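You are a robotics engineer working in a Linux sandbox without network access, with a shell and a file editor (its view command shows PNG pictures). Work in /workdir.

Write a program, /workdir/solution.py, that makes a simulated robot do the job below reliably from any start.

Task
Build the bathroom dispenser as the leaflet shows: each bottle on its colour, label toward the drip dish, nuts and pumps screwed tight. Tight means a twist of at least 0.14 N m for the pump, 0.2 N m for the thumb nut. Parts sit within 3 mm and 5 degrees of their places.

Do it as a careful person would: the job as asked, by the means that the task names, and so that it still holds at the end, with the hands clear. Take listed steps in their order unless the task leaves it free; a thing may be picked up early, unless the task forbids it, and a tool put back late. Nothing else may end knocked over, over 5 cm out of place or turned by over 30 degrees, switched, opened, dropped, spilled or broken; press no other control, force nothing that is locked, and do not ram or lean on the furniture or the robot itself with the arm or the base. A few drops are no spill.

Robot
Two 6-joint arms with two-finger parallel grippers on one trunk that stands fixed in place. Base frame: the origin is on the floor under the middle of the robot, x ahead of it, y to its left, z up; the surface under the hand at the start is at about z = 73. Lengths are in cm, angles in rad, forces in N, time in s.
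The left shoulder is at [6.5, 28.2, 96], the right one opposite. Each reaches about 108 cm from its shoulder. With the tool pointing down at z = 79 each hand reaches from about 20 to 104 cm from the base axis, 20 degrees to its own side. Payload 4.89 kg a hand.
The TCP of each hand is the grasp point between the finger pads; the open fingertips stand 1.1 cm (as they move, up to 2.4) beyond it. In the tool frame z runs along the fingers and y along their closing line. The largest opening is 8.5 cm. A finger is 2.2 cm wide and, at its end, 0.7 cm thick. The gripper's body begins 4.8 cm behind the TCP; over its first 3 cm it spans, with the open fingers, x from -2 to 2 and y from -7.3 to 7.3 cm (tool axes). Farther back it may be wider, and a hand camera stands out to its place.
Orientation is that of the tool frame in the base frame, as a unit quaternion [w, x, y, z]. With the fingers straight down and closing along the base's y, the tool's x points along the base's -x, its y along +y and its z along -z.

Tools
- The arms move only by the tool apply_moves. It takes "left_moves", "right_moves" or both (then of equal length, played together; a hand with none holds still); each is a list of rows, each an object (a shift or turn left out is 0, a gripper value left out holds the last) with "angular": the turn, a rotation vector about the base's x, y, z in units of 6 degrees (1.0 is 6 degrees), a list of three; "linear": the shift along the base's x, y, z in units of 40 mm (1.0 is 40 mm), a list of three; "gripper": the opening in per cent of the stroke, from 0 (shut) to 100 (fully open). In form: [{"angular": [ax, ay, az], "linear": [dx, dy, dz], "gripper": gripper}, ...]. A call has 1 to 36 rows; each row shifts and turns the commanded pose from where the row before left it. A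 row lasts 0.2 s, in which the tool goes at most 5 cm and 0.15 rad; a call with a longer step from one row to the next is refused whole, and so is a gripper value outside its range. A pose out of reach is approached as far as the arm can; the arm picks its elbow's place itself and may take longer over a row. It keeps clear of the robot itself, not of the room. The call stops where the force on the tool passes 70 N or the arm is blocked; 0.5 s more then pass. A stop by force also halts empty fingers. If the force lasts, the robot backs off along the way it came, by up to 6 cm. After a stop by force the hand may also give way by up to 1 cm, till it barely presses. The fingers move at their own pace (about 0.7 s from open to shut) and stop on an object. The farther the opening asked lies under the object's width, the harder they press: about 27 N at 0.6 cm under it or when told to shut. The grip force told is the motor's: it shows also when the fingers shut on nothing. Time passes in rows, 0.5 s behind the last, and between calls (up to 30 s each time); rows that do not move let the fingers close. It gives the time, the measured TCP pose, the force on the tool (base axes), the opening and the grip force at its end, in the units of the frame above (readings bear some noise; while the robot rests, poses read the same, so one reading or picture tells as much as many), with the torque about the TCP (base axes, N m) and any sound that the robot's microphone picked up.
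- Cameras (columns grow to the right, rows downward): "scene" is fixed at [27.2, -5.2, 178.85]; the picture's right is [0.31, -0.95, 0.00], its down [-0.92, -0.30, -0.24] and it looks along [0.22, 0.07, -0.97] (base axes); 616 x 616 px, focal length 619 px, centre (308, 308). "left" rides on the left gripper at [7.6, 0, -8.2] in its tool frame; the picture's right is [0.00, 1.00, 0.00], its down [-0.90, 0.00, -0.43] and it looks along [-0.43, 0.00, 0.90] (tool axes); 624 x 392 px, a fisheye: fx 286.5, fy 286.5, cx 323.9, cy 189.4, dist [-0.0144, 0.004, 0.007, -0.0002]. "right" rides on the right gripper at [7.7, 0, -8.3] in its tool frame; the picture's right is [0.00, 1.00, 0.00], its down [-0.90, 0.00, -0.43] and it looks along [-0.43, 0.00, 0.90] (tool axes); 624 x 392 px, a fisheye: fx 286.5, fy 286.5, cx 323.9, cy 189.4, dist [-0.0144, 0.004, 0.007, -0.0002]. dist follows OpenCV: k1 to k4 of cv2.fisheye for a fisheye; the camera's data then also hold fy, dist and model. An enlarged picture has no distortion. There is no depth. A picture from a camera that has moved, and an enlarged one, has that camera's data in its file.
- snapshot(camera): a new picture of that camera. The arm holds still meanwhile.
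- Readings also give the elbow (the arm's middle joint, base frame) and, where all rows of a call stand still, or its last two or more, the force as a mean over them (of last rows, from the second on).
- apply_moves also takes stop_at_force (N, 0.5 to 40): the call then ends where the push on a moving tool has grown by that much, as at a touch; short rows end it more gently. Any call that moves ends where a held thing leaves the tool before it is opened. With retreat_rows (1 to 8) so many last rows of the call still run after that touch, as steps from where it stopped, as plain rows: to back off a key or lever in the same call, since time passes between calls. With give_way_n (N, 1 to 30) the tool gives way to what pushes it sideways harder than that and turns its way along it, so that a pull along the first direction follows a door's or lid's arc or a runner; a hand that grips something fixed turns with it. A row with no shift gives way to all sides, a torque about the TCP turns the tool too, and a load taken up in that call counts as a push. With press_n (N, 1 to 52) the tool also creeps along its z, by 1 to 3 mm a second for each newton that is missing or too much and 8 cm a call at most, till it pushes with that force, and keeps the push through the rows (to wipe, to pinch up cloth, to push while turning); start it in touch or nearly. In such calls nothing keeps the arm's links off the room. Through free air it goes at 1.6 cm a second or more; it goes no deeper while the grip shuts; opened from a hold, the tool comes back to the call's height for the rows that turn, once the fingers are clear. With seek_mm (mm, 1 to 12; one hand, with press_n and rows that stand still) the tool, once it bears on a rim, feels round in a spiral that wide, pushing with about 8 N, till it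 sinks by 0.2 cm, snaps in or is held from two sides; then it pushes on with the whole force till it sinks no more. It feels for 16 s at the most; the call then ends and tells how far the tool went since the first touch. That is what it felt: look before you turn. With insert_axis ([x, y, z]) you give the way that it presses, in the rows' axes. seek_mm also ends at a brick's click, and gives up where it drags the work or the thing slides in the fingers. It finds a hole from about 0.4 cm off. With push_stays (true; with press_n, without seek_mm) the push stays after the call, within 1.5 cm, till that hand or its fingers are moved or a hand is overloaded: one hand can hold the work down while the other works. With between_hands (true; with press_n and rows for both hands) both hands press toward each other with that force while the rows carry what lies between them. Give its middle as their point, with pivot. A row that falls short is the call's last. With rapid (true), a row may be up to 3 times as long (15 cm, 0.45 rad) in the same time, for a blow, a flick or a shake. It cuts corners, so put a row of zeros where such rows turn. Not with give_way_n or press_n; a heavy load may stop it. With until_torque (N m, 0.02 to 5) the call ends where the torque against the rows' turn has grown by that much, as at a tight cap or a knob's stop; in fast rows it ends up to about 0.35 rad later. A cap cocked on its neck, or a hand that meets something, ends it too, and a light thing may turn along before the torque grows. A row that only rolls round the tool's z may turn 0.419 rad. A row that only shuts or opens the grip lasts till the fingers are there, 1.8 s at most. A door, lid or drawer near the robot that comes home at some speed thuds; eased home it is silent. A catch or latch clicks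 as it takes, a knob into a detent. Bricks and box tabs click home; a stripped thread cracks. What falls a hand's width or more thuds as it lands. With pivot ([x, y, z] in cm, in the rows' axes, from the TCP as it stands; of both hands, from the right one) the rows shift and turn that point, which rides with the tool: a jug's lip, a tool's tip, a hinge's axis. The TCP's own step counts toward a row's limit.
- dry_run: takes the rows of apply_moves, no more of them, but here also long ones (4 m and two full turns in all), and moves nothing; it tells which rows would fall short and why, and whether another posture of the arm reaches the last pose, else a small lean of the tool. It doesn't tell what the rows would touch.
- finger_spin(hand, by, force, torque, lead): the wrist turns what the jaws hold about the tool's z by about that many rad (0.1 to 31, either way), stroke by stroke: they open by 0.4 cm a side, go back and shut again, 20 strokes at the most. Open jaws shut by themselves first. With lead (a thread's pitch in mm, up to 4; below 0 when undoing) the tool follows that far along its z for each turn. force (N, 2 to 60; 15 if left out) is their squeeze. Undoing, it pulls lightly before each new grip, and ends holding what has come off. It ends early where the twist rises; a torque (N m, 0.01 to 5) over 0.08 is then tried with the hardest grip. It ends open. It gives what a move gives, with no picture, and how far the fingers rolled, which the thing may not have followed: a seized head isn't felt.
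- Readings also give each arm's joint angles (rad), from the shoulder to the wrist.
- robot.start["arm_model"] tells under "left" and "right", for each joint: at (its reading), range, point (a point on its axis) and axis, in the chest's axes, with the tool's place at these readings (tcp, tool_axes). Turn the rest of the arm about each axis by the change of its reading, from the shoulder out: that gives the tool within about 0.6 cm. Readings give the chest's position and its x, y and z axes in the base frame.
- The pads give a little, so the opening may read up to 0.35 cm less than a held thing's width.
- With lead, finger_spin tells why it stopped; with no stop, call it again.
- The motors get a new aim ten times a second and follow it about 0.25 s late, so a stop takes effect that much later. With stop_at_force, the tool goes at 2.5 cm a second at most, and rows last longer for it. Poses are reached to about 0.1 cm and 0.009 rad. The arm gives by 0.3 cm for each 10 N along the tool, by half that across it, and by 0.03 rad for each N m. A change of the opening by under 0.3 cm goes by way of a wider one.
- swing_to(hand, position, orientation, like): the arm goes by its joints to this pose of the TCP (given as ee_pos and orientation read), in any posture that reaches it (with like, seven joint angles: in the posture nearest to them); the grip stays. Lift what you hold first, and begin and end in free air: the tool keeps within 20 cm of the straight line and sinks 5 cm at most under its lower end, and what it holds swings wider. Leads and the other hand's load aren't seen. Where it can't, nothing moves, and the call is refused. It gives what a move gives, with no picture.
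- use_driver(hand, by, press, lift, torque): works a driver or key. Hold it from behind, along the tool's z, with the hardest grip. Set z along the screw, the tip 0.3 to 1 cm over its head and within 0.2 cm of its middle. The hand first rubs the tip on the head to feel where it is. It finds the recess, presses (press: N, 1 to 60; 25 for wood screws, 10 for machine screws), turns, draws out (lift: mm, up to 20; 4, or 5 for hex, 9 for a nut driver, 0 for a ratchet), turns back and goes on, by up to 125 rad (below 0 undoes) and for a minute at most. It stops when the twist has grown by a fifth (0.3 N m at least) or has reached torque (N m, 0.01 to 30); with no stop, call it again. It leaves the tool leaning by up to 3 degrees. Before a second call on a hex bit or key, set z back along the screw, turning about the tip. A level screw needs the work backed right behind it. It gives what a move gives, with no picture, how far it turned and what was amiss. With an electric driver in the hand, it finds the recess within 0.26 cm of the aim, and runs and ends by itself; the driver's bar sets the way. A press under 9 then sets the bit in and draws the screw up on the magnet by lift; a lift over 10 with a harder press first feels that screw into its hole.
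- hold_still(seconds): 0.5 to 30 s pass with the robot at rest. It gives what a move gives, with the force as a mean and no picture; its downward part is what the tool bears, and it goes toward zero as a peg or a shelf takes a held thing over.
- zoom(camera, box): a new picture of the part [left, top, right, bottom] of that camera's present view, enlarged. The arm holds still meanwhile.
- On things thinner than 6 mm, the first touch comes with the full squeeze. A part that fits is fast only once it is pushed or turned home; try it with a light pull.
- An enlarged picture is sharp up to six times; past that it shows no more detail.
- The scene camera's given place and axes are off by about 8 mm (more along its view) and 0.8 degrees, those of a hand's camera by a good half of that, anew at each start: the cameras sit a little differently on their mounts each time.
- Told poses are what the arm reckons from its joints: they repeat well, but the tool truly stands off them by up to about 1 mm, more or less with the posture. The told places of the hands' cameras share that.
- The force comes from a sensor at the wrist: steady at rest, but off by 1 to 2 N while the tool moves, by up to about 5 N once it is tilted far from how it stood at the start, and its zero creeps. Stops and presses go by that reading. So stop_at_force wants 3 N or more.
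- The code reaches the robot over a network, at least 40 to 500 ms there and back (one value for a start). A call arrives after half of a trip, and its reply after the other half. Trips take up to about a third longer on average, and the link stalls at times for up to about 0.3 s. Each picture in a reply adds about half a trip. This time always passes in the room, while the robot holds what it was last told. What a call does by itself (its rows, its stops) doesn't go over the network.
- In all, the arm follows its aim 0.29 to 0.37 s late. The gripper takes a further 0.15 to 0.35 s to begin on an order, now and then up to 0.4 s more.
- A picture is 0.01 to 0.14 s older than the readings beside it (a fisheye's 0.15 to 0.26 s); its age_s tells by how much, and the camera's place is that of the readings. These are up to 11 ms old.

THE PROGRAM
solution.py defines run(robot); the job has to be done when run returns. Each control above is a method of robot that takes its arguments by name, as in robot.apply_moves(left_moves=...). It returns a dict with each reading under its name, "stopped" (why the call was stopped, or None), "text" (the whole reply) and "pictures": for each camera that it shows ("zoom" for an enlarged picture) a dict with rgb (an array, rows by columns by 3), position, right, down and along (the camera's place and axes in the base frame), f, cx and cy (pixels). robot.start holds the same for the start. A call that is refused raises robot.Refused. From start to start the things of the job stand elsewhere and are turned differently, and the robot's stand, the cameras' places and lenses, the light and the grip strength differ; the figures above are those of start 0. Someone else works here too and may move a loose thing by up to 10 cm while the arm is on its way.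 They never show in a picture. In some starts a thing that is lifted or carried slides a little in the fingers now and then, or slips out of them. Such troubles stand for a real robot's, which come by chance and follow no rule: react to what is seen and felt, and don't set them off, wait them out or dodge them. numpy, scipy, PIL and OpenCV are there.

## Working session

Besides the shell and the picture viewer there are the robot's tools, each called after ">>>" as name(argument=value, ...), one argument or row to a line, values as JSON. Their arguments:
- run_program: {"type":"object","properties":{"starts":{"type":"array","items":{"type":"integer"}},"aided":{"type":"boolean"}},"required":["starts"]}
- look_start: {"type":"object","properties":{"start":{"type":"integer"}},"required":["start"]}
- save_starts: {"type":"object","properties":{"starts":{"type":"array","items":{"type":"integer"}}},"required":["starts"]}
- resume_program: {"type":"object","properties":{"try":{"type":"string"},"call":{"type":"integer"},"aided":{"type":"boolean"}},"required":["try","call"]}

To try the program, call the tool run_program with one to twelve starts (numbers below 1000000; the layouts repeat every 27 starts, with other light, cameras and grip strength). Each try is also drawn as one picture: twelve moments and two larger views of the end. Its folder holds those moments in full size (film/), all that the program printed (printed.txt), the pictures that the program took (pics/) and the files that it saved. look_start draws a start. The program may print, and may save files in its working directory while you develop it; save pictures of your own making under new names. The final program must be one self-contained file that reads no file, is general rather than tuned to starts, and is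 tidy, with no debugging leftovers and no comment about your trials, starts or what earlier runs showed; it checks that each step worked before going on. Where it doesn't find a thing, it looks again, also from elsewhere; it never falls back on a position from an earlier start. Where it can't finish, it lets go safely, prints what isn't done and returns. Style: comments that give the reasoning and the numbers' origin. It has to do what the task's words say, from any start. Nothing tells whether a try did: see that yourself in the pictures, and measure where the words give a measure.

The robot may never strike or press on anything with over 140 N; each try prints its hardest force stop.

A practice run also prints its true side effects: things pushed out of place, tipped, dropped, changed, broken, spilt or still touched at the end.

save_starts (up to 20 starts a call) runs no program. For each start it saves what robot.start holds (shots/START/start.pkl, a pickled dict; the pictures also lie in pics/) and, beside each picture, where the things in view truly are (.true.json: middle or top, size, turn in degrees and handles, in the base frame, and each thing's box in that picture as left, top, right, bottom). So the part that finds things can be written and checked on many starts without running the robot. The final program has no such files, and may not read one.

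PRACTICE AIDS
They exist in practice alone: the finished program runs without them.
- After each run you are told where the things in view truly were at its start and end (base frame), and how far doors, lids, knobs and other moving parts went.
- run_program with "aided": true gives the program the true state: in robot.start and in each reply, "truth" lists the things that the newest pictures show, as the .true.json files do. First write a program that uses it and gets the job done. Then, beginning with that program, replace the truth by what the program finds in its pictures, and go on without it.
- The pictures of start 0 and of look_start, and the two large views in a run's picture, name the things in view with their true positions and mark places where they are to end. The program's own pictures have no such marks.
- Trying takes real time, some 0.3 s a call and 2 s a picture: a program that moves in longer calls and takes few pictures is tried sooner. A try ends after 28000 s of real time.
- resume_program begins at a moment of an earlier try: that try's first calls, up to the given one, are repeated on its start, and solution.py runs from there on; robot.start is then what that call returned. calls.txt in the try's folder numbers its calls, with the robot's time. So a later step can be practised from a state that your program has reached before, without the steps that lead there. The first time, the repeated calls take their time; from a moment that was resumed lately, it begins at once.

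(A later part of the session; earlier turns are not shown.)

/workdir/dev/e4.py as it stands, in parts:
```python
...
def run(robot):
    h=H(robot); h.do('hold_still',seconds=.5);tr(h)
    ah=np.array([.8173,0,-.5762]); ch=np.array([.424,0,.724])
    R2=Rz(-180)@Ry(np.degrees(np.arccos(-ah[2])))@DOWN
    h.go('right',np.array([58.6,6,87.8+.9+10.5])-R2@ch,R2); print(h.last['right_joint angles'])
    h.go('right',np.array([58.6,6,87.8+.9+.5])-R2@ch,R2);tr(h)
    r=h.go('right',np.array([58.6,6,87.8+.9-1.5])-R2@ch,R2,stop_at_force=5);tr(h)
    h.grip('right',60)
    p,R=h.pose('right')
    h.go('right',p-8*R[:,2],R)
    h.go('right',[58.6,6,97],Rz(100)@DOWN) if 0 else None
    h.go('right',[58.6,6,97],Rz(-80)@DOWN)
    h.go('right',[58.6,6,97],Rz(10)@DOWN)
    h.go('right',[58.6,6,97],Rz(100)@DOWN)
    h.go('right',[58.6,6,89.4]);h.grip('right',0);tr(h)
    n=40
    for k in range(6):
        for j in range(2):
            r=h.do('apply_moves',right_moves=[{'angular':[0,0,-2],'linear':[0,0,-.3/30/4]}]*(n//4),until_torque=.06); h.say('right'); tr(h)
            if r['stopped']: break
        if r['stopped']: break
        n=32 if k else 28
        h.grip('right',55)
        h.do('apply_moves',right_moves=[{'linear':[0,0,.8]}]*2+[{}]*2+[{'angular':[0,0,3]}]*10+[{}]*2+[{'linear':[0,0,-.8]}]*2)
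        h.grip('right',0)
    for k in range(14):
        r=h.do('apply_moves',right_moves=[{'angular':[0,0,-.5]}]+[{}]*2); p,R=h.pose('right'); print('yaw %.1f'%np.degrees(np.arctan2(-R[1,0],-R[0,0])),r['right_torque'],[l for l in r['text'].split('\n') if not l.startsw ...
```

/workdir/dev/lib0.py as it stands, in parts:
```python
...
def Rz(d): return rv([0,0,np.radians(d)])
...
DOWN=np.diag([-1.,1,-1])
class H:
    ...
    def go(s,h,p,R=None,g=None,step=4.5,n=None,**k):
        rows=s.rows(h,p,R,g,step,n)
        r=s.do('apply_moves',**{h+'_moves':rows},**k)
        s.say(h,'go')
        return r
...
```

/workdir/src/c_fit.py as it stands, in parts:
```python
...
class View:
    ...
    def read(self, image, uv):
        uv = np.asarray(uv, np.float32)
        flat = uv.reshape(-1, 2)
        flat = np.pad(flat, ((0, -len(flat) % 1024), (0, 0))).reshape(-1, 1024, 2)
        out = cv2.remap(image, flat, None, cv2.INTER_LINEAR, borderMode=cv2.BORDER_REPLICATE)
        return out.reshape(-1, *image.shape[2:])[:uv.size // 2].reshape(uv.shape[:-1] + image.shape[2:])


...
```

>>> resume_program(
  try="008_start0",
  call=22,
  aided=true,
)

```text
start 0: the program ran to its end; ended at 85 s after 26 calls; force stops 0; side effects: disp pump2 is still touched; picture: runs/013_start0/film.png
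truly, at the start (base frame, cm): shampoo bottle middle [54.9, 32.6, 79.4], turned -21.0 degrees; conditioner bottle middle [68.4, 6.9, 79.4], turned 16.0 degrees; shower gel bottle middle [43.1, 34.4, 79.4], turned -117.0 degrees; teak sleeve middle [60.0, -14.5, 79.0], turned 90.0 degrees; teak sleeve middle [66.9, -14.5, 79.0], turned 90.0 degrees; drip dish middle [53.1, 25.1, 73.9], turned 178.0 degrees; lock bar middle [42.0, 6.0, 74.6], turned -90.0 degrees; thumb nut middle [41.3, -15.5, 74.0], turned -67.0 degrees; thumb nut middle [57.6, -19.7, 74.0], turned 17.0 degrees; pump middle [68.8, -21.5, 74.4], turned 16.0 degrees; pump middle [72.5, -23.2, 75.1], turned 113.0 degrees; pump middle [67.9, -5.8, 75.1], turned -148.0 degrees; flask handle middle [53.5, 53.8, 78.8], turned -90.0 degrees; block battery middle [58.5, -41.5, 73.9], turned -90.0 degrees; fuse middle [67.5, -41.5, 74.1], turned -90.0 degrees; dispenser base middle [56.0, 6.0, 80.2], turned -90.0 degrees
truly, at the end (base frame, cm): shampoo bottle middle [54.9, 32.6, 79.4], turned -21.0 degrees; conditioner bottle middle [58.5, 6.1, 81.4], turned -91.0 degrees; shower gel bottle middle [43.1, 34.4, 79.4], turned -117.0 degrees; teak sleeve middle [60.0, -14.5, 79.0], turned 90.0 degrees; teak sleeve middle [66.9, -14.5, 79.0], turned 90.0 degrees; drip dish middle [53.1, 25.1, 73.9], turned 178.0 degrees; lock bar middle [42.0, 6.0, 74.6], turned -90.0 degrees; thumb nut middle [41.3, -15.5, 74.0], turned -67.0 degrees; thumb nut middle [57.6, -19.7, 74.0], turned 17.0 degrees; pump middle [68.8, -21.5, 74.4], turned 16.0 degrees; pump middle [72.5, -23.2, 75.1], turned 113.0 degrees; pump middle [59.1, 5.4, 84.7], turned 38.0 degrees; dispenser base middle [56.0, 6.0, 80.2], turned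 -90.0 degrees; leaflet middle [87.9, 1.9, 86.3], turned -82.0 degrees; flask handle middle [53.5, 53.8, 78.8], turned -90.0 degrees; steel lid middle [43.0, 54.5, 75.3], turned -90.0 degrees
 dt 1.3
    pump [59.4, 5.2, 95.9] 46.0 0 [-90.0]
go right 46.3 [58.17, 5.26, 98.66] [-0.137, 0.844, 0.28, 0.437] F [-0.2, -2.3, 0.6] T [0.11, 0.16, 0.22] op 3.25 26.6 stop None dt 1.3
    pump [59.5, 5.1, 95.6] 46.0 0 [-90.0]
grip right 47.6 [58.16, 5.26, 98.65] [-0.137, 0.842, 0.28, 0.44] F [-0.1, -1.9, 1.0] T [0.06, 0.2, 0.2] op 5.16 0.0 stop None dt 1.4
go right 48.7 [52.88, 1.39, 103.24] [-0.137, 0.841, 0.28, 0.442] F [0.2, -2.2, 0.3] T [0.13, 0.16, 0.24] op 5.16 0.0 stop None dt 1.4
go right 51.7 [58.58, 6.01, 97.04] [0.004, 0.643, 0.765, -0.002] F [-0.1, -0.2, 0.4] T [0.02, -0.01, 0.0] op 5.16 0.1 stop None dt 1.8
go right 54.8 [58.61, 6.0, 97.01] [0.001, -0.087, 0.996, 0.001] F [0.2, -0.2, 0.4] T [0.01, 0.03, 0.0] op 5.16 0.0 stop None dt 2.1
go right 57.9 [58.62, 6.01, 97.02] [0.001, 0.767, -0.642, -0.001] F [0.1, -0.3, 0.1] T [0.05, 0.02, -0.01] op 5.16 0.1 stop None dt 2.4
go right 59.1 [58.7, 6.15, 90.25] [0.0, 0.766, -0.643, 0.0] F [1.4, -0.2, 17.9] T [-0.04, 0.05, 0.02] op 8.12 5.1 stop None dt 1.3
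grip right 64.8 [58.73, 6.13, 90.18] [-0.002, 0.766, -0.643, 0.001] F [1.8, 0.1, 16.4] T [-0.02, 0.12, -0.01] op 8.16 2.7 stop None dt 6.9
    pump [59.1, 5.9, 85.6] 87.0 4 [-90.0]
 right 65.8 [58.76, 6.04, 90.23] [-0.003, 0.742, -0.67, 0.002] F [-0.8, -1.1, 3.2] T [0.02, -0.15, -0.04] op 7.75 1.6 stop stopped in row 2 (right hand): the torque grew by the amount asked; the commanded pose is now the measured one dt 2.1
    pump [59.8, 5.9, 84.7] 79.0 2 [-89.0]
yaw 93.3 [-0.01, 0.22, 0.01] []    pump [59.4, 5.8, 84.7] 77.0 0 [-89.0]
yaw 90.4 [-0.06, 0.18, 0.01] []    pump [59.4, 5.7, 84.7] 74.0 0 [-89.0]
yaw 87.5 [-0.02, 0.2, 0.02] []    pump [59.3, 5.7, 84.7] 71.0 1 [-90.0]
yaw 84.4 [-0.03, 0.21, 0.02] []    pump [59.3, 5.6, 84.7] 68.0 1 [-90.0]
yaw 81.2 [-0.02, 0.16, 0.02] []    pump [59.3, 5.6, 84.7] 65.0 1 [-90.0]
yaw 78.6 [0.1, 0.2, 0.0] []    pump [59.3, 5.6, 84.7] 62.0 1 [-90.0]
yaw 75.6 [0.04, 0.21, 0.03] []    pump [59.3, 5.6, 84.7] 59.0 1 [-90.0]
yaw 72.6 [0.04, 0.19, 0.02] []    pump [59.3, 5.5, 84.7] 56.0 0 [-90.0]
yaw 69.5 [0.03, 0.21, 0.01] []    pump [59.2, 5.5, 84.7] 53.0 0 [-90.0]
yaw 66.5 [0.03, 0.21, 0.03] []    pump [59.2, 5.5, 84.7] 50.0 1 [-91.0]
yaw 63.5 [0.06, 0.15, 0.01] []    pump [59.2, 5.5, 84.7] 47.0 1 [-91.0]
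yaw 60.4 [0.08, 0.21, 0.0] []    pump [59.2, 5.5, 84.7] 44.0 1 [-91.0]
yaw 57.6 [0.03, 0.19, 0.03] []    pump [59.1, 5.4, 84.7] 41.0 1 [-91.0]
yaw 54.5 [0.09, 0.15, 0.01] []    pump [59.1, 5.4, 84.7] 38.0 1 [-91.0]
```

```bash
cd /workdir; cut -c1-200 runs/013*/printed.txt | head -24
```

```text
    pump [59.4, 5.7, 96.1] 70.0 0 [-90.0]
go right 44.4 [58.06, 5.38, 99.17] [-0.143, 0.842, 0.281, 0.437] F [0.2, -2.0, 0.3] T [0.11, 0.17, 0.22] op 3.25 27.0 stop None dt 2.0
[0.51, 0.426, 0.0, 2.004, 3.379, 1.466, 3.061]
go right 45.4 [58.16, 5.33, 98.95] [-0.137, 0.844, 0.28, 0.437] F [-0.1, -2.0, 0.6] T [0.08, 0.18, 0.2] op 3.25 26.3 stop None dt 1.3
    pump [59.4, 5.2, 95.9] 46.0 0 [-90.0]
go right 46.3 [58.17, 5.26, 98.66] [-0.137, 0.844, 0.28, 0.437] F [-0.2, -2.3, 0.6] T [0.11, 0.16, 0.22] op 3.25 26.6 stop None dt 1.3
    pump [59.5, 5.1, 95.6] 46.0 0 [-90.0]
grip right 47.6 [58.16, 5.26, 98.65] [-0.137, 0.842, 0.28, 0.44] F [-0.1, -1.9, 1.0] T [0.06, 0.2, 0.2] op 5.16 0.0 stop None dt 1.4
go right 48.7 [52.88, 1.39, 103.24] [-0.137, 0.841, 0.28, 0.442] F [0.2, -2.2, 0.3] T [0.13, 0.16, 0.24] op 5.16 0.0 stop None dt 1.4
go right 51.7 [58.58, 6.01, 97.04] [0.004, 0.643, 0.765, -0.002] F [-0.1, -0.2, 0.4] T [0.02, -0.01, 0.0] op 5.16 0.1 stop None dt 1.8
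go right 54.8 [58.61, 6.0, 97.01] [0.001, -0.087, 0.996, 0.001] F [0.2, -0.2, 0.4] T [0.01, 0.03, 0.0] op 5.16 0.0 stop None dt 2.1
go right 57.9 [58.62, 6.01, 97.02] [0.001, 0.767, -0.642, -0.001] F [0.1, -0.3, 0.1] T [0.05, 0.02, -0.01] op 5.16 0.1 stop None dt 2.4
go right 59.1 [58.7, 6.15, 90.25] [0.0, 0.766, -0.643, 0.0] F [1.4, -0.2, 17.9] T [-0.04, 0.05, 0.02] op 8.12 5.1 stop None dt 1.3
grip right 64.8 [58.73, 6.13, 90.18] [-0.002, 0.766, -0.643, 0.001] F [1.8, 0.1, 16.4] T [-0.02, 0.12, -0.01] op 8.16 2.7 stop None dt 6.9
    pump [59.1, 5.9, 85.6] 87.0 4 [-90.0]
 right 65.8 [58.76, 6.04, 90.23] [-0.003, 0.742, -0.67, 0.002] F [-0.8, -1.1, 3.2] T [0.02, -0.15, -0.04] op 7.75 1.6 stop stopped in row 2 (right hand): the torque grew by the amount asked; the comma
    pump [59.8, 5.9, 84.7] 79.0 2 [-89.0]
yaw 93.3 [-0.01, 0.22, 0.01] []    pump [59.4, 5.8, 84.7] 77.0 0 [-89.0]
yaw 90.4 [-0.06, 0.18, 0.01] []    pump [59.4, 5.7, 84.7] 74.0 0 [-89.0]
yaw 87.5 [-0.02, 0.2, 0.02] []    pump [59.3, 5.7, 84.7] 71.0 1 [-90.0]
yaw 84.4 [-0.03, 0.21, 0.02] []    pump [59.3, 5.6, 84.7] 68.0 1 [-90.0]
yaw 81.2 [-0.02, 0.16, 0.02] []    pump [59.3, 5.6, 84.7] 65.0 1 [-90.0]
yaw 78.6 [0.1, 0.2, 0.0] []    pump [59.3, 5.6, 84.7] 62.0 1 [-90.0]
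yaw 75.6 [0.04, 0.21, 0.03] []    pump [59.3, 5.6, 84.7] 59.0 1 [-90.0]
```

```bash
cd /workdir; python3 - <<'E'
s=open('dev/e4.py').read()
s=s.replace("R2=Rz(-180)","R2=Rz(-60)").replace("Rz(-80)@","Rz(0)@").replace("Rz(10)@","Rz(40)@").replace("    h.go('right',[58.6,6,97],Rz(100)@DOWN)\n","").replace("n=40","n=28").replace("n=32 if k else 28","n=32 if k%2==0 else 28")
open('dev/e4.py','w').write(s)
E
cat dev/lib0.py dev/e4.py > solution.py
```

```text
(no output)
```

>>> resume_program(
  try="008_start0",
  call=22,
  aided=true,
)

```text
start 0: the program ran to its end; ended at 108 s after 36 calls; force stops 0; side effects: disp pump2 is still touched; picture: runs/014_start0/film.png
truly, at the start (base frame, cm): shampoo bottle middle [54.9, 32.6, 79.4], turned -21.0 degrees; conditioner bottle middle [68.4, 6.9, 79.4], turned 16.0 degrees; shower gel bottle middle [43.1, 34.4, 79.4], turned -117.0 degrees; teak sleeve middle [60.0, -14.5, 79.0], turned 90.0 degrees; teak sleeve middle [66.9, -14.5, 79.0], turned 90.0 degrees; drip dish middle [53.1, 25.1, 73.9], turned 178.0 degrees; lock bar middle [42.0, 6.0, 74.6], turned -90.0 degrees; thumb nut middle [41.3, -15.5, 74.0], turned -67.0 degrees; thumb nut middle [57.6, -19.7, 74.0], turned 17.0 degrees; pump middle [68.8, -21.5, 74.4], turned 16.0 degrees; pump middle [72.5, -23.2, 75.1], turned 113.0 degrees; pump middle [67.9, -5.8, 75.1], turned -148.0 degrees; flask handle middle [53.5, 53.8, 78.8], turned -90.0 degrees; block battery middle [58.5, -41.5, 73.9], turned -90.0 degrees; fuse middle [67.5, -41.5, 74.1], turned -90.0 degrees; dispenser base middle [56.0, 6.0, 80.2], turned -90.0 degrees
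truly, at the end (base frame, cm): shampoo bottle middle [54.9, 32.6, 79.4], turned -21.0 degrees; conditioner bottle middle [58.8, 5.7, 81.6], turned -91.0 degrees; shower gel bottle middle [43.1, 34.4, 79.4], turned -117.0 degrees; teak sleeve middle [60.0, -14.5, 79.0], turned 90.0 degrees; teak sleeve middle [66.9, -14.5, 79.0], turned 90.0 degrees; drip dish middle [53.1, 25.1, 73.9], turned 178.0 degrees; lock bar middle [42.0, 6.0, 74.6], turned -90.0 degrees; thumb nut middle [41.3, -15.5, 74.0], turned -67.0 degrees; thumb nut middle [57.6, -19.7, 74.0], turned 17.0 degrees; pump middle [68.8, -21.5, 74.4], turned 16.0 degrees; pump middle [72.5, -23.2, 75.1], turned 113.0 degrees; pump middle [58.2, 4.9, 84.4], turned -51.0 degrees; dispenser base middle [56.0, 6.0, 80.2], turned -90.0 degrees; leaflet middle [87.9, 1.9, 86.3], turned -82.0 degrees; flask handle middle [53.5, 53.8, 78.8], turned -90.0 degrees; steel lid middle [43.0, 54.5, 75.3], turned -90.0 degrees
0.9, 0.1] T [-0.17, -0.1, 0.02] op 3.28 27.2 stop None dt 4.1
    pump [58.1, 5.3, 84.5] -37.0 0 [-92.0]
grip right 64.3 [58.59, 5.97, 89.31] [0.002, 0.899, 0.438, 0.001] F [0.1, 0.0, 0.2] T [0.0, 0.01, 0.0] op 4.72 0.2 stop None dt 1.5
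grip right 70.8 [58.62, 5.98, 89.23] [-0.001, -0.437, 0.9, 0.002] F [-0.5, 0.4, 0.6] T [-0.02, -0.02, 0.0] op 3.28 26.8 stop None dt 2.9
 right 74.4 [58.61, 5.96, 89.14] [0.001, 0.374, 0.927, 0.001] F [-0.2, -0.1, 0.3] T [0.01, 0.0, 0.02] op 3.28 27.1 stop None dt 5.7
    pump [58.0, 6.6, 84.5] -133.0 0 [-92.0]
 right 76.7 [58.58, 5.94, 89.1] [0.002, 0.94, 0.341, -0.001] F [-0.4, 0.0, 0.5] T [0.02, -0.02, 0.03] op 3.28 26.8 stop None dt 5.6
    pump [59.3, 6.6, 84.4] 131.0 0 [-92.0]
grip right 78.0 [58.58, 5.94, 89.1] [0.002, 0.94, 0.341, -0.001] F [0.0, -0.5, 0.2] T [0.07, 0.01, 0.0] op 4.72 0.1 stop None dt 1.6
grip right 83.7 [58.58, 5.93, 89.11] [0.0, -0.342, 0.94, 0.002] F [0.0, 0.2, 1.0] T [-0.01, 0.01, 0.0] op 3.28 27.1 stop None dt 1.8
 right 87.0 [58.56, 5.99, 89.02] [0.002, 0.375, 0.927, 0.001] F [0.3, -0.4, 0.3] T [0.08, 0.06, 0.03] op 3.28 27.0 stop None dt 5.0
    pump [59.2, 5.4, 84.3] 47.0 0 [-92.0]
 right 89.3 [58.59, 5.99, 88.96] [0.002, 0.887, 0.463, -0.001] F [-0.1, 0.2, 0.5] T [-0.03, 0.05, -0.05] op 3.28 26.4 stop stopped in row 7 (right hand): the torque grew by the amount asked; the commanded pose is now the measured one dt 3.3
    pump [58.1, 5.3, 84.2] -34.0 0 [-89.0]
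yaw -127.5 [0.04, 0.02, 0.09] []    pump [58.1, 5.3, 84.2] -37.0 0 [-92.0]
yaw -130.5 [0.04, -0.04, 0.19] []    pump [58.0, 5.3, 84.2] -40.0 0 [-92.0]
yaw -133.5 [-0.02, 0.02, 0.22] []    pump [58.0, 5.4, 84.2] -43.0 0 [-92.0]
yaw -136.4 [0.03, -0.01, 0.23] []    pump [58.0, 5.4, 84.2] -46.0 0 [-92.0]
yaw -139.1 [0.0, -0.02, 0.24] []    pump [57.9, 5.4, 84.2] -48.0 0 [-92.0]
yaw -142.2 [0.02, 0.01, 0.3] []    pump [57.9, 5.5, 84.2] -51.0 0 [-92.0]
yaw -143.3 [0.09, 0.03, 0.25] []    pump [57.9, 5.4, 84.2] -51.0 0 [-92.0]
yaw -143.4 [0.14, 0.11, 0.24] []    pump [58.0, 5.4, 84.3] -51.0 1 [-91.0]
yaw -144.0 [0.16, 0.14, 0.23] []    pump [58.0, 5.3, 84.3] -51.0 1 [-91.0]
yaw -144.1 [0.25, 0.18, 0.15] []    pump [58.0, 5.2, 84.3] -51.0 1 [-91.0]
yaw -144.3 [0.3, 0.27, 0.12] []    pump [58.1, 5.2, 84.3] -51.0 2 [-91.0]
yaw -144.3 [0.25, 0.23, 0.18] []    pump [58.2, 5.1, 84.4] -51.0 3 [-91.0]
yaw -144.5 [0.38, 0.32, 0.11] []    pump [58.2, 5.0, 84.4] -51.0 3 [-91.0]
yaw -144.7 [0.37, 0.34, 0.12] []    pump [58.2, 4.9, 84.4] -51.0 4 [-91.0]
```

```bash
cd /workdir; grep -E 'pump' runs/014*/printed.txt | head -12
```

```text
    pump [59.4, 5.5, 96.2] 71.0 4 [-90.0]
    pump [59.4, 6.4, 86.3] 130.0 3 [-90.0]
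    pump [59.3, 6.5, 84.7] 131.0 0 [-90.0]
    pump [59.3, 6.5, 84.7] 131.0 0 [-90.0]
    pump [59.2, 5.4, 84.6] 47.0 0 [-92.0]
    pump [58.1, 5.3, 84.5] -37.0 0 [-92.0]
    pump [58.0, 6.6, 84.5] -133.0 0 [-92.0]
    pump [59.3, 6.6, 84.4] 131.0 0 [-92.0]
    pump [59.2, 5.4, 84.3] 47.0 0 [-92.0]
    pump [58.1, 5.3, 84.2] -34.0 0 [-89.0]
yaw -127.5 [0.04, 0.02, 0.09] []    pump [58.1, 5.3, 84.2] -37.0 0 [-92.0]
yaw -130.5 [0.04, -0.04, 0.19] []    pump [58.0, 5.3, 84.2] -40.0 0 [-92.0]
```

```bash
cd /workdir; ls -la . src dev runs | head -120
```

```text
.:
total 44
drwxr-xr-x  8 agent agent 4096 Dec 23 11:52 .
drwxr-xr-x 22 root  root  4096 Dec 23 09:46 ..
drwxr-xr-x  2 agent agent 4096 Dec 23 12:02 dev
drwxr-xr-x  2 agent agent 4096 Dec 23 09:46 pics
drwxr-xr-x 14 agent agent 4096 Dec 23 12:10 runs
drwxr-xr-x 29 agent agent 4096 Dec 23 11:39 shots
-rw-r--r--  1 agent agent 4479 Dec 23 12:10 solution.py
drwxr-xr-x  2 agent agent 4096 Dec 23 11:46 src
drwxr-xr-x  3 agent agent 4096 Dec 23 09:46 start0

dev:
total 18600
drwxr-xr-x 2 agent agent    4096 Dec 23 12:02 .
drwxr-xr-x 8 agent agent    4096 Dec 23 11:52 ..
-rw-r--r-- 1 agent agent    3551 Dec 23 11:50 dims.py
-rw-r--r-- 1 agent agent    4213 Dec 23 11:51 dims2.py
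-rw-r--r-- 1 agent agent    1103 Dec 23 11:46 dv.py
-rw-r--r-- 1 agent agent    1103 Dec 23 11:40 e1.py
-rw-r--r-- 1 agent agent     885 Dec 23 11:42 e2.py
-rw-r--r-- 1 agent agent    1298 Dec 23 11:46 e3.py
-rw-r--r-- 1 agent agent    1701 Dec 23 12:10 e4.py
-rw-r--r-- 1 agent agent    2778 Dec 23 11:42 lib0.py
-rw-r--r-- 1 agent agent     980 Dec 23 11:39 m.py
-rw-r--r-- 1 agent agent 5300522 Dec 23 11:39 m0.png
-rw-r--r-- 1 agent agent 5163208 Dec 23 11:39 m1.png
-rw-r--r-- 1 agent agent 5387612 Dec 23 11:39 m2.png
-rw-r--r-- 1 agent agent     549 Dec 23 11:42 mont.py
-rw-r--r-- 1 agent agent     256 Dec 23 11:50 mount0.npy
-rw-r--r-- 1 agent agent 2006160 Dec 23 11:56 v.png
-rw-r--r-- 1 agent agent 1119040 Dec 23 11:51 v2.png

runs:
total 56
drwxr-xr-x 14 agent agent 4096 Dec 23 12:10 .
drwxr-xr-x  8 agent agent 4096 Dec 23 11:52 ..
drwxr-xr-x  4 agent agent 4096 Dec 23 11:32 001_start0
drwxr-xr-x  4 agent agent 4096 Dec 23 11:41 004_start0
drwxr-xr-x  4 agent agent 4096 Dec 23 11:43 005_start0
drwxr-xr-x  4 agent agent 4096 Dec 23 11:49 006_start0
drwxr-xr-x  4 agent agent 4096 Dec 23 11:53 007_start0
drwxr-xr-x  4 agent agent 4096 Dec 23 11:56 008_start0
drwxr-xr-x  4 agent agent 4096 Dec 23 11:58 009_start0
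drwxr-xr-x  4 agent agent 4096 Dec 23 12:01 010_start0
drwxr-xr-x  4 agent agent 4096 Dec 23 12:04 011_start0
drwxr-xr-x  3 agent agent 4096 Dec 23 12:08 012_start0
drwxr-xr-x  3 agent agent 4096 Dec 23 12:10 013_start0
drwxr-xr-x  3 agent agent 4096 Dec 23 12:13 014_start0

src:
total 28
drwxr-xr-x 2 agent agent 4096 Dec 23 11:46 .
drwxr-xr-x 8 agent agent 4096 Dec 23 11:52 ..
-rw-r--r-- 1 agent agent 6587 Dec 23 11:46 a_geometry.py
-rw-r--r-- 1 agent agent 8380 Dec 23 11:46 c_fit.py
# NOTES (dev only)
Leaflet: 1 base 2 dish 3 bottles 4 sleeves 5 bar 6 nuts 7 pumps; top view shows spouts toward the dish. Pockets left->right: green, cream, orange.
27 layouts saved in shots/N (dev/m.py prints truth). Base at x 56..71,y -9..16; bar (-14,0), sleeves (+4/+11,-20.5), rack (-1,-30.5), leaflet ~(+32,-4), flask handle (-2.5,+47.8). Table z=73.
Pumps lie (head down 10 deg), or hang upright on rack edge (5,7,8,15,16,20,22,24,26), or are in the table gap (1: tilt150, 5: tilt127). Scene camera varies a lot -> use hand cameras.
apply_moves returns no pictures; zoom = 624x624 pinhole with same axes as camera. Hand camera error up to 1.2 cm along view -> self-calibrate on base (gives 0.2 mm consistency).
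Dims: base 12x27x2, pockets x=2.6 pitch 6 outer 2.68 inner 2.54 top 3.3, patch 2.0; dish frame x=-3.5 outer 2.18x8.88 w .19 top 2.7; posts (2.6,+-11.6) r .38 top 14.4
bottle half 2.3 shoulder 10.4 neck r1.2 top 12.8 ri .87; label on truth -y face. pump: collar r1.62 z0..1.8, stem .45, head r1.18 z3.2..4.4, spout z4.05 len3.35, tip -8.85 r.26
nut r1.3 h1.4, r2 1.04, r3 .9 at 1.75; sleeve r.875 ri.56 h10.5; board 12x4x.75; rack 22x4x9.4 holes r.4 pitch 7.5; bar holes R1.35 r.47
Gripper: tip 1.1 open, 2.25 at 3.4cm, 2.4 shut; pad 3.75 long; finger outer = op/2+1.25; knuckle +-7.3 open(z-3.3..-9.2), 6.6 at 3.4, 6.1 shut; box x-5.3 z-7.8..-12.2; camera x6.3..9.7 z-7.9..-11.6
```

```bash
cd /workdir; cat src/a_geometry.py; cat src/c_fit.py
```

```text
import itertools

import cv2
import numpy as np
from scipy.spatial.transform import Rotation

# ----------------------------------------------------------------------------
# Geometry. Lengths are in cm, angles in degrees unless said otherwise, and a
# pose is a 4 x 4 matrix.
# ----------------------------------------------------------------------------
EX, EY, EZ = np.eye(3)
DOWN = np.diag([-1.0, 1.0, -1.0])  # fingers down, camera on the robot's side


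def unit(v):
    v = np.asarray(v, float)
    return v / (np.linalg.norm(v, axis=-1, keepdims=True) + 1e-12)


def turn(axis, degrees):
    return Rotation.from_rotvec(np.radians(degrees) * unit(axis)).as_matrix()


def rotvec(R):
    return Rotation.from_matrix(R).as_rotvec()


def angle_between(a, b):
    return np.degrees(np.arccos(np.clip(unit(a) @ unit(b), -1, 1)))


def wrap(degrees, period=360.0):
    return (degrees + period / 2) % period - period / 2


def pose(p=(0, 0, 0), R=np.eye(3)):
    T = np.eye(4)
    T[:3, :3], T[:3, 3] = R, p
    return T


def upright(x, y, z, yaw=0.0):
    return pose((x, y, z), turn(EZ, yaw))


def inverse(T):
    return pose(-T[:3, :3].T @ T[:3, 3], T[:3, :3].T)


def shifted(T, d):
    return pose(T[:3, 3] + d, T[:3, :3])


def raised(T, height):
    return shifted(T, height * EZ)


def nudged(T, twist):
    """T turned about its own origin by twist[:3] (rad) and shifted by twist[3:]."""
    return pose(T[:3, 3] + twist[3:], Rotation.from_rotvec(twist[:3]).as_matrix() @ T[:3, :3])


def between(A, B, share):
    step = np.r_[rotvec(B[:3, :3] @ A[:3, :3].T), B[:3, 3] - A[:3, 3]]
    return nudged(A, share * step)


def gap(A, B):
    """Distance and angle between two poses."""
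    return (np.linalg.norm(A[:3, 3] - B[:3, 3]),
            np.degrees(np.linalg.norm(rotvec(A[:3, :3] @ B[:3, :3].T))))


def carry(T, points):
    return np.asarray(points, float) @ T[:3, :3].T + T[:3, 3]


def heading(v):
    return np.degrees(np.arctan2(v[1], v[0]))


def yaw_of(T):
    return heading(T[:3, 0])


def tilt_of(T):
    return angle_between(T[:3, 2], EZ)


def frame(z, x):
    """The rotation with this z axis whose x axis is nearest to x."""
    z = unit(z)
    x = unit(x - (x @ z) * z)
    return np.column_stack([x, np.cross(z, x), z])


def grid(*axes):
    return np.array(list(itertools.product(*axes)), float)


def span(half, step):
    n = int(np.ceil(half / step - 1e-9))
    return np.linspace(-half, half, 2 * n + 1)


class Solid:
    """A box, or a cylinder along its own z, given by its pose and half sizes."""

    def __init__(self, T, half, is_round=False):
        self.T, self.half, self.is_round = T, np.asarray(half, float), is_round

    def at(self, T):
        return Solid(T @ self.T, self.half, self.is_round)

    def local(self, points):
        return (points - self.T[:3, 3]) @ self.T[:3, :3]

    def distance(self, points):
        q = np.abs(self.local(points))
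        if self.is_round:
            q = np.stack([np.hypot(q[..., 0], q[..., 1]), q[..., 2]], -1) - self.half[1:]
        else:
            q = q - self.half
        return np.linalg.norm(np.maximum(q, 0), axis=-1) + np.minimum(q.max(-1), 0)

    def hides(self, eye, points, grow):
        """Which sight lines from the eye to the points pass through the solid."""
        half = np.maximum(self.half + grow, 1e-3)
        o = self.local(eye)
        d = self.local(points) - o
        d[np.abs(d) < 1e-9] = 1e-9
        a, b = (-half - o) / d, (half - o) / d
        enter, leave = np.minimum(a, b).max(1), np.maximum(a, b).min(1)
        if self.is_round:
            dd = (d[:, :2] ** 2).sum(1)
            middle = -(d[:, :2] @ o[:2]) / dd
            square = middle ** 2 - (o[:2] @ o[:2] - half[0] ** 2) / dd
            root = np.where(square > 0, np.sqrt(np.abs(square)), -1e9)
            enter, leave = np.maximum(enter, middle - root), np.minimum(leave, middle + root)
        return np.maximum(enter, 0) < np.minimum(leave, 1)

    def skin(self, step):
        """Points on the surface, at most `step` apart."""
        ax = [np.linspace(-h, h, int(np.ceil(2 * h / step)) + 1) for h in self.half]
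        if self.is_round:
            r = self.half[0]
            a = np.linspace(0, 2 * np.pi, max(8, int(2 * np.pi * r / step) + 1), endpoint=False)
            points = [(r * np.cos(t), r * np.sin(t), z) for t in a for z in ax[2]]
            points += [q for q in grid(ax[0], ax[1], ax[2][[0, -1]]) if np.hypot(*q[:2]) < r]
        else:
            points = grid(*ax)
            points = points[(np.abs(points) > self.half - 1e-6).any(1)]
        return carry(self.T, points)


def box(x, y, z):
    """A box from its ranges along the three axes."""
    low, high = np.sort([x, y, z]).T
    return Solid(pose((low + high) / 2), (high - low) / 2)


def cylinder(radius, z, x=0.0, y=0.0):
    return Solid(pose((x, y, (z[0] + z[1]) / 2)), (radius, radius, abs(z[1] - z[0]) / 2), True)


def rod(p, q, radius):
    p, q = np.asarray(p, float), np.asarray(q, float)
    R = frame(q - p, np.array([0.53, 0.71, 0.46]))  # any x axis that is not along the rod
    return Solid(pose((p + q) / 2, R), (radius, radius, np.linalg.norm(q - p) / 2), True)


# An edge is a row of samples (point, tangent, radius). With a radius, the point lies on the axis
# of a rounded edge or a rod, and the picture shows the outline at that distance to one side.
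def line(p, q, radius=0.0, step=0.25):
    p, q = np.asarray(p, float), np.asarray(q, float)
    n = max(2, int(np.linalg.norm(q - p) / step))
    points = p + np.outer((np.arange(n) + 0.5) / n, q - p)
    sides = (radius, -radius) if radius else (0.0,)
    return np.vstack([np.c_[points, np.tile(unit(q - p), (n, 1)), np.full(n, r)] for r in sides])


def rectangle(hx, hy, z, x=0.0, y=0.0, radius=0.0, step=0.25):
    c = [np.array([x + i * hx, y + j * hy, z]) for i, j in ((1, 1), (-1, 1), (-1, -1), (1, -1))]
    return np.vstack([line(c[i - 1], c[i], radius, step) for i in range(4)])


def circle(radius, z, x=0.0, y=0.0, step=0.15):
    a = np.linspace(0, 2 * np.pi, max(16, int(2 * np.pi * radius / step)), endpoint=False)
    c, s, o = np.cos(a), np.sin(a), np.zeros(len(a))
    return np.c_[x + radius * c, y + radius * s, z + o, -s, c, o, o]


class Shape:
    """A part's model: solids, which hide and collide, and the edges that pictures show."""

    def __init__(self, solids, edges):
        self.solids, self.edges = solids, np.vstack(edges)

    def at(self, T):
        return [s.at(T) for s in self.solids]

    def skin(self, step):
        return np.vstack([s.skin(step) for s in self.solids])


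# ----------------------------------------------------------------------------
# Pictures, and fitting a model's edges to them
# ----------------------------------------------------------------------------
class View:
    """One enlarged (hence undistorted) picture of a hand camera."""

    def __init__(self, picture, mount, tool=None, opening=None):
        self.rgb = np.ascontiguousarray(picture["rgb"])
        # On a log scale an edge is as strong in shade as in full light; the offset keeps
        # the grain of black areas down.
        self.tone = cv2.GaussianBlur(np.log(self.rgb.astype(np.float32) + 25), (0, 0), 1.0)
        self.f, self.centre = picture["f"], np.array([picture["cx"], picture["cy"]])
        self.told = pose(picture["position"], frame(np.array(picture["along"], float),
                                                    np.array(picture["right"], float)))
        self.mount = mount  # the camera's error, shared by all its views and refined in place
        self.hand = [] if tool is None else [s.at(tool) for s in gripper_solids(opening)[:-2]]

    @property
    def T(self):
        return self.told @ self.mount

    @property
    def eye(self):
        return self.T[:3, 3]

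    def project(self, points):
        T = self.T
        X = (points - T[:3, 3]) @ T[:3, :3]
        depth = np.maximum(X[..., 2], 1e-3)
        return self.centre + self.f * X[..., :2] / depth[..., None], depth

    def ray(self, uv):
        d = np.r_[(np.asarray(uv) - self.centre) / self.f, 1.0]
        return unit(self.T[:3, :3] @ d)

    def sees(self, points, solids=(), border=3):
        uv, depth = self.project(points)
        seen = (depth > 2) & (uv > border).all(1) & (uv < np.array(self.rgb.shape[1::-1]) - border).all(1)
        # Other things count as a little larger, since they are known less well.
        for solid in (*self.hand, *solids):
            if seen.any():
                seen[seen] = ~solid.hides(self.eye, points[seen], 0.12)
        return seen

    def read(self, image, uv):
        uv = np.asarray(uv, np.float32)
        flat = uv.reshape(-1, 2)
        flat = np.pad(flat, ((0, -len(flat) % 1024), (0, 0))).reshape(-1, 1024, 2)
        out = cv2.remap(image, flat, None, cv2.INTER_LINEAR, borderMode=cv2.BORDER_REPLICATE)
        return out.reshape(-1, *image.shape[2:])[:uv.size // 2].reshape(uv.shape[:-1] + image.shape[2:])


def outline(shape, T, view, others=()):
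    """The points and tangents of the shape's edges that this view should show."""
    P, tangent = carry(T, shape.edges[:, :3]), shape.edges[:, 3:6] @ T[:3, :3].T
    P = P + shape.edges[:, 6:] * unit(np.cross(tangent, P - view.eye))
    seen = view.sees(P, others) & (np.abs((unit(P - view.eye) * tangent).sum(1)) < 0.97)
    for solid in shape.at(T):
        seen[seen] = ~solid.hides(view.eye, P[seen], -0.02)
    return P[seen], tangent[seen]


class Scan:
    """Edge strength along short lines across a model's outline in one view.

    Sample i moves along its line by slope[i] . dP pixels when its point moves by dP, so any
    small change of pose can be rated by looking up these lines alone.
    """

    def __init__(self, shape, T, view, reach, others=()):
        self.view = view
        self.P, tangent = outline(shape, T, view, others)
        self.count = len(self.P)
        if not self.count:
            return
        uv, depth = view.project(self.P)
        along = unit(view.project(self.P + 0.01 * tangent)[0] - uv)
        across = np.c_[-along[:, 1], along[:, 0]]
        self.slope = np.stack([((view.project(self.P + 0.01 * e)[0] - uv) * across).sum(1) / 0.01
                               for e in np.eye(3)], 1)
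        self.scale = view.f / np.median(depth)  # pixels per cm
        self.half = int(reach * self.scale) + 4
        steps = np.arange(-self.half - 1, self.half + 2)
        lines = uv[:, None] + steps[None, :, None] * across[:, None]
        tone = sum(view.read(view.tone, lines + k * along[:, None]) for k in (-2.5, 0, 2.5)) / 3
        slope = np.linalg.norm(tone[:, 2:] - tone[:, :-2], axis=2) / 2
        # Grain gives slopes of about 0.005 per pixel, the faintest true edges about 0.02.
        self.strength = slope ** 2 / (slope ** 2 + 0.02 ** 2)
        left, mid, right = slope[:, :-2], slope[:, 1:-1], slope[:, 2:]
        is_peak = (mid > left) & (mid >= right) & (mid > 0.008)
        vertex = (left - right) / (2 * np.minimum(left - 2 * mid + right, -1e-9))
        self.peaks = np.where(is_peak, steps[2:-2] + vertex, 1e4)
        self.weights = np.where(is_peak, self.strength[:, 1:-1], 0)

    def jacobian(self, origin):
        return np.c_[np.cross(self.P - origin, self.slope), self.slope]

    def rate(self, shifts, blur):
        """The summed edge strength for each row of pixel shifts, with a tolerance of `blur` cm."""
        sigma = max(blur * self.scale, 1.0)
        table = np.pad(self.weights, ((0, 0), (1, 1)))
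        soft = table.copy()
        for k in range(1, int(2 * sigma) + 1):
            w = np.exp(-0.5 * (k / sigma) ** 2)
            soft[:, k:] = np.maximum(soft[:, k:], w * table[:, :-k])
            soft[:, :-k] = np.maximum(soft[:, :-k], w * table[:, k:])
        index = np.clip(np.rint(shifts).astype(int) + self.half, 0, 2 * self.half)
        return soft[np.arange(self.count), index].sum(-1)

    def match(self, shift, blur):
        """For each sample the offset of its likeliest edge, and the trust in it."""
        sigma = max(blur * self.scale, 0.8)
        trust = self.weights * np.exp(-0.5 * ((self.peaks - shift[:, None]) / sigma) ** 2)
        rows, best = np.arange(self.count), trust.argmax(1)
        return np.where(trust[rows, best] > 1e-6, self.peaks[rows, best], shift), trust[rows, best]


def scan_all(shape, T, views, reach, others=()):
    scans = [Scan(shape, T, v, reach, others) for v in views]
    return [s for s in scans if s.count >= 8]


def settle(scans, jacobians, spread, start, blurs):
    """Least squares on the edges, with ever less tolerance, under a prior of this spread."""
    x = np.array(start, float)
    for blur in blurs:
        for _ in range(3):
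            A, b = np.diag(1 / spread ** 2), np.zeros(len(x))
            for scan, J in zip(scans, jacobians):
                offset, trust = scan.match(J @ x, blur)
                # Neighbouring samples share their errors, so each counts as 2 px or 1 mm off.
                w = trust / (4 + (0.1 * scan.scale) ** 2)
                A += (J * w[:, None]).T @ J
                b += J.T @ (w * offset)
            x = np.linalg.solve(A, b)
    return x


def support(scans, blur=0.05):
    """The share of the expected outline that the pictures bear out."""
    trust = [s.match(np.zeros(s.count), blur)[1] for s in scans]
    return np.concatenate(trust).mean() if trust else 0.0


def fit(shape, T, views, spread, search=None, others=(), axes=np.eye(3)):
    """Refine a pose on the views' edges; return it with its support.

    `spread` is how far it may be off: three turns (degrees) and three shifts along `axes`.
    `search` has the same form and gives the ranges that are first tried out in steps.
    """
    to_rad = np.r_[np.full(3, np.pi / 180), np.ones(3)]
    spread = np.maximum(np.asarray(spread, float) * to_rad, 1e-6)
    basis = np.kron(np.eye(2), axes)
    size = np.linalg.norm(shape.edges[:, :3], axis=1).mean()
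    lever = np.r_[np.full(3, size), np.ones(3)]
    if search is not None:
        ranges = np.asarray(search, float) * to_rad * lever
        step = 0.08
        while np.prod(2 * np.ceil(ranges / step) + 1) > 12000:
            step *= 1.15
        tries = grid(*[span(r, step) for r in ranges]) / lever
        scans = scan_all(shape, T, views, np.linalg.norm(ranges) + 0.2, others)
        if not scans:
            return T, 0.0
        score = sum(s.rate(tries.astype(np.float32) @ (s.jacobian(T[:3, 3]) @ basis).T.astype(np.float32), 0.6 * step)
                    for s in scans)
        T = nudged(T, basis @ tries[score.argmax()])
    for blurs in ((0.12, 0.07), (0.05, 0.03)):
        scans = scan_all(shape, T, views, 0.45, others)
        if not scans:
            return T, 0.0
        T = nudged(T, basis @ settle(scans, [s.jacobian(T[:3, 3]) @ basis for s in scans],
                                     spread, np.zeros(6), blurs))
    return T, support(scan_all(shape, T, views, 0.2, others))
```

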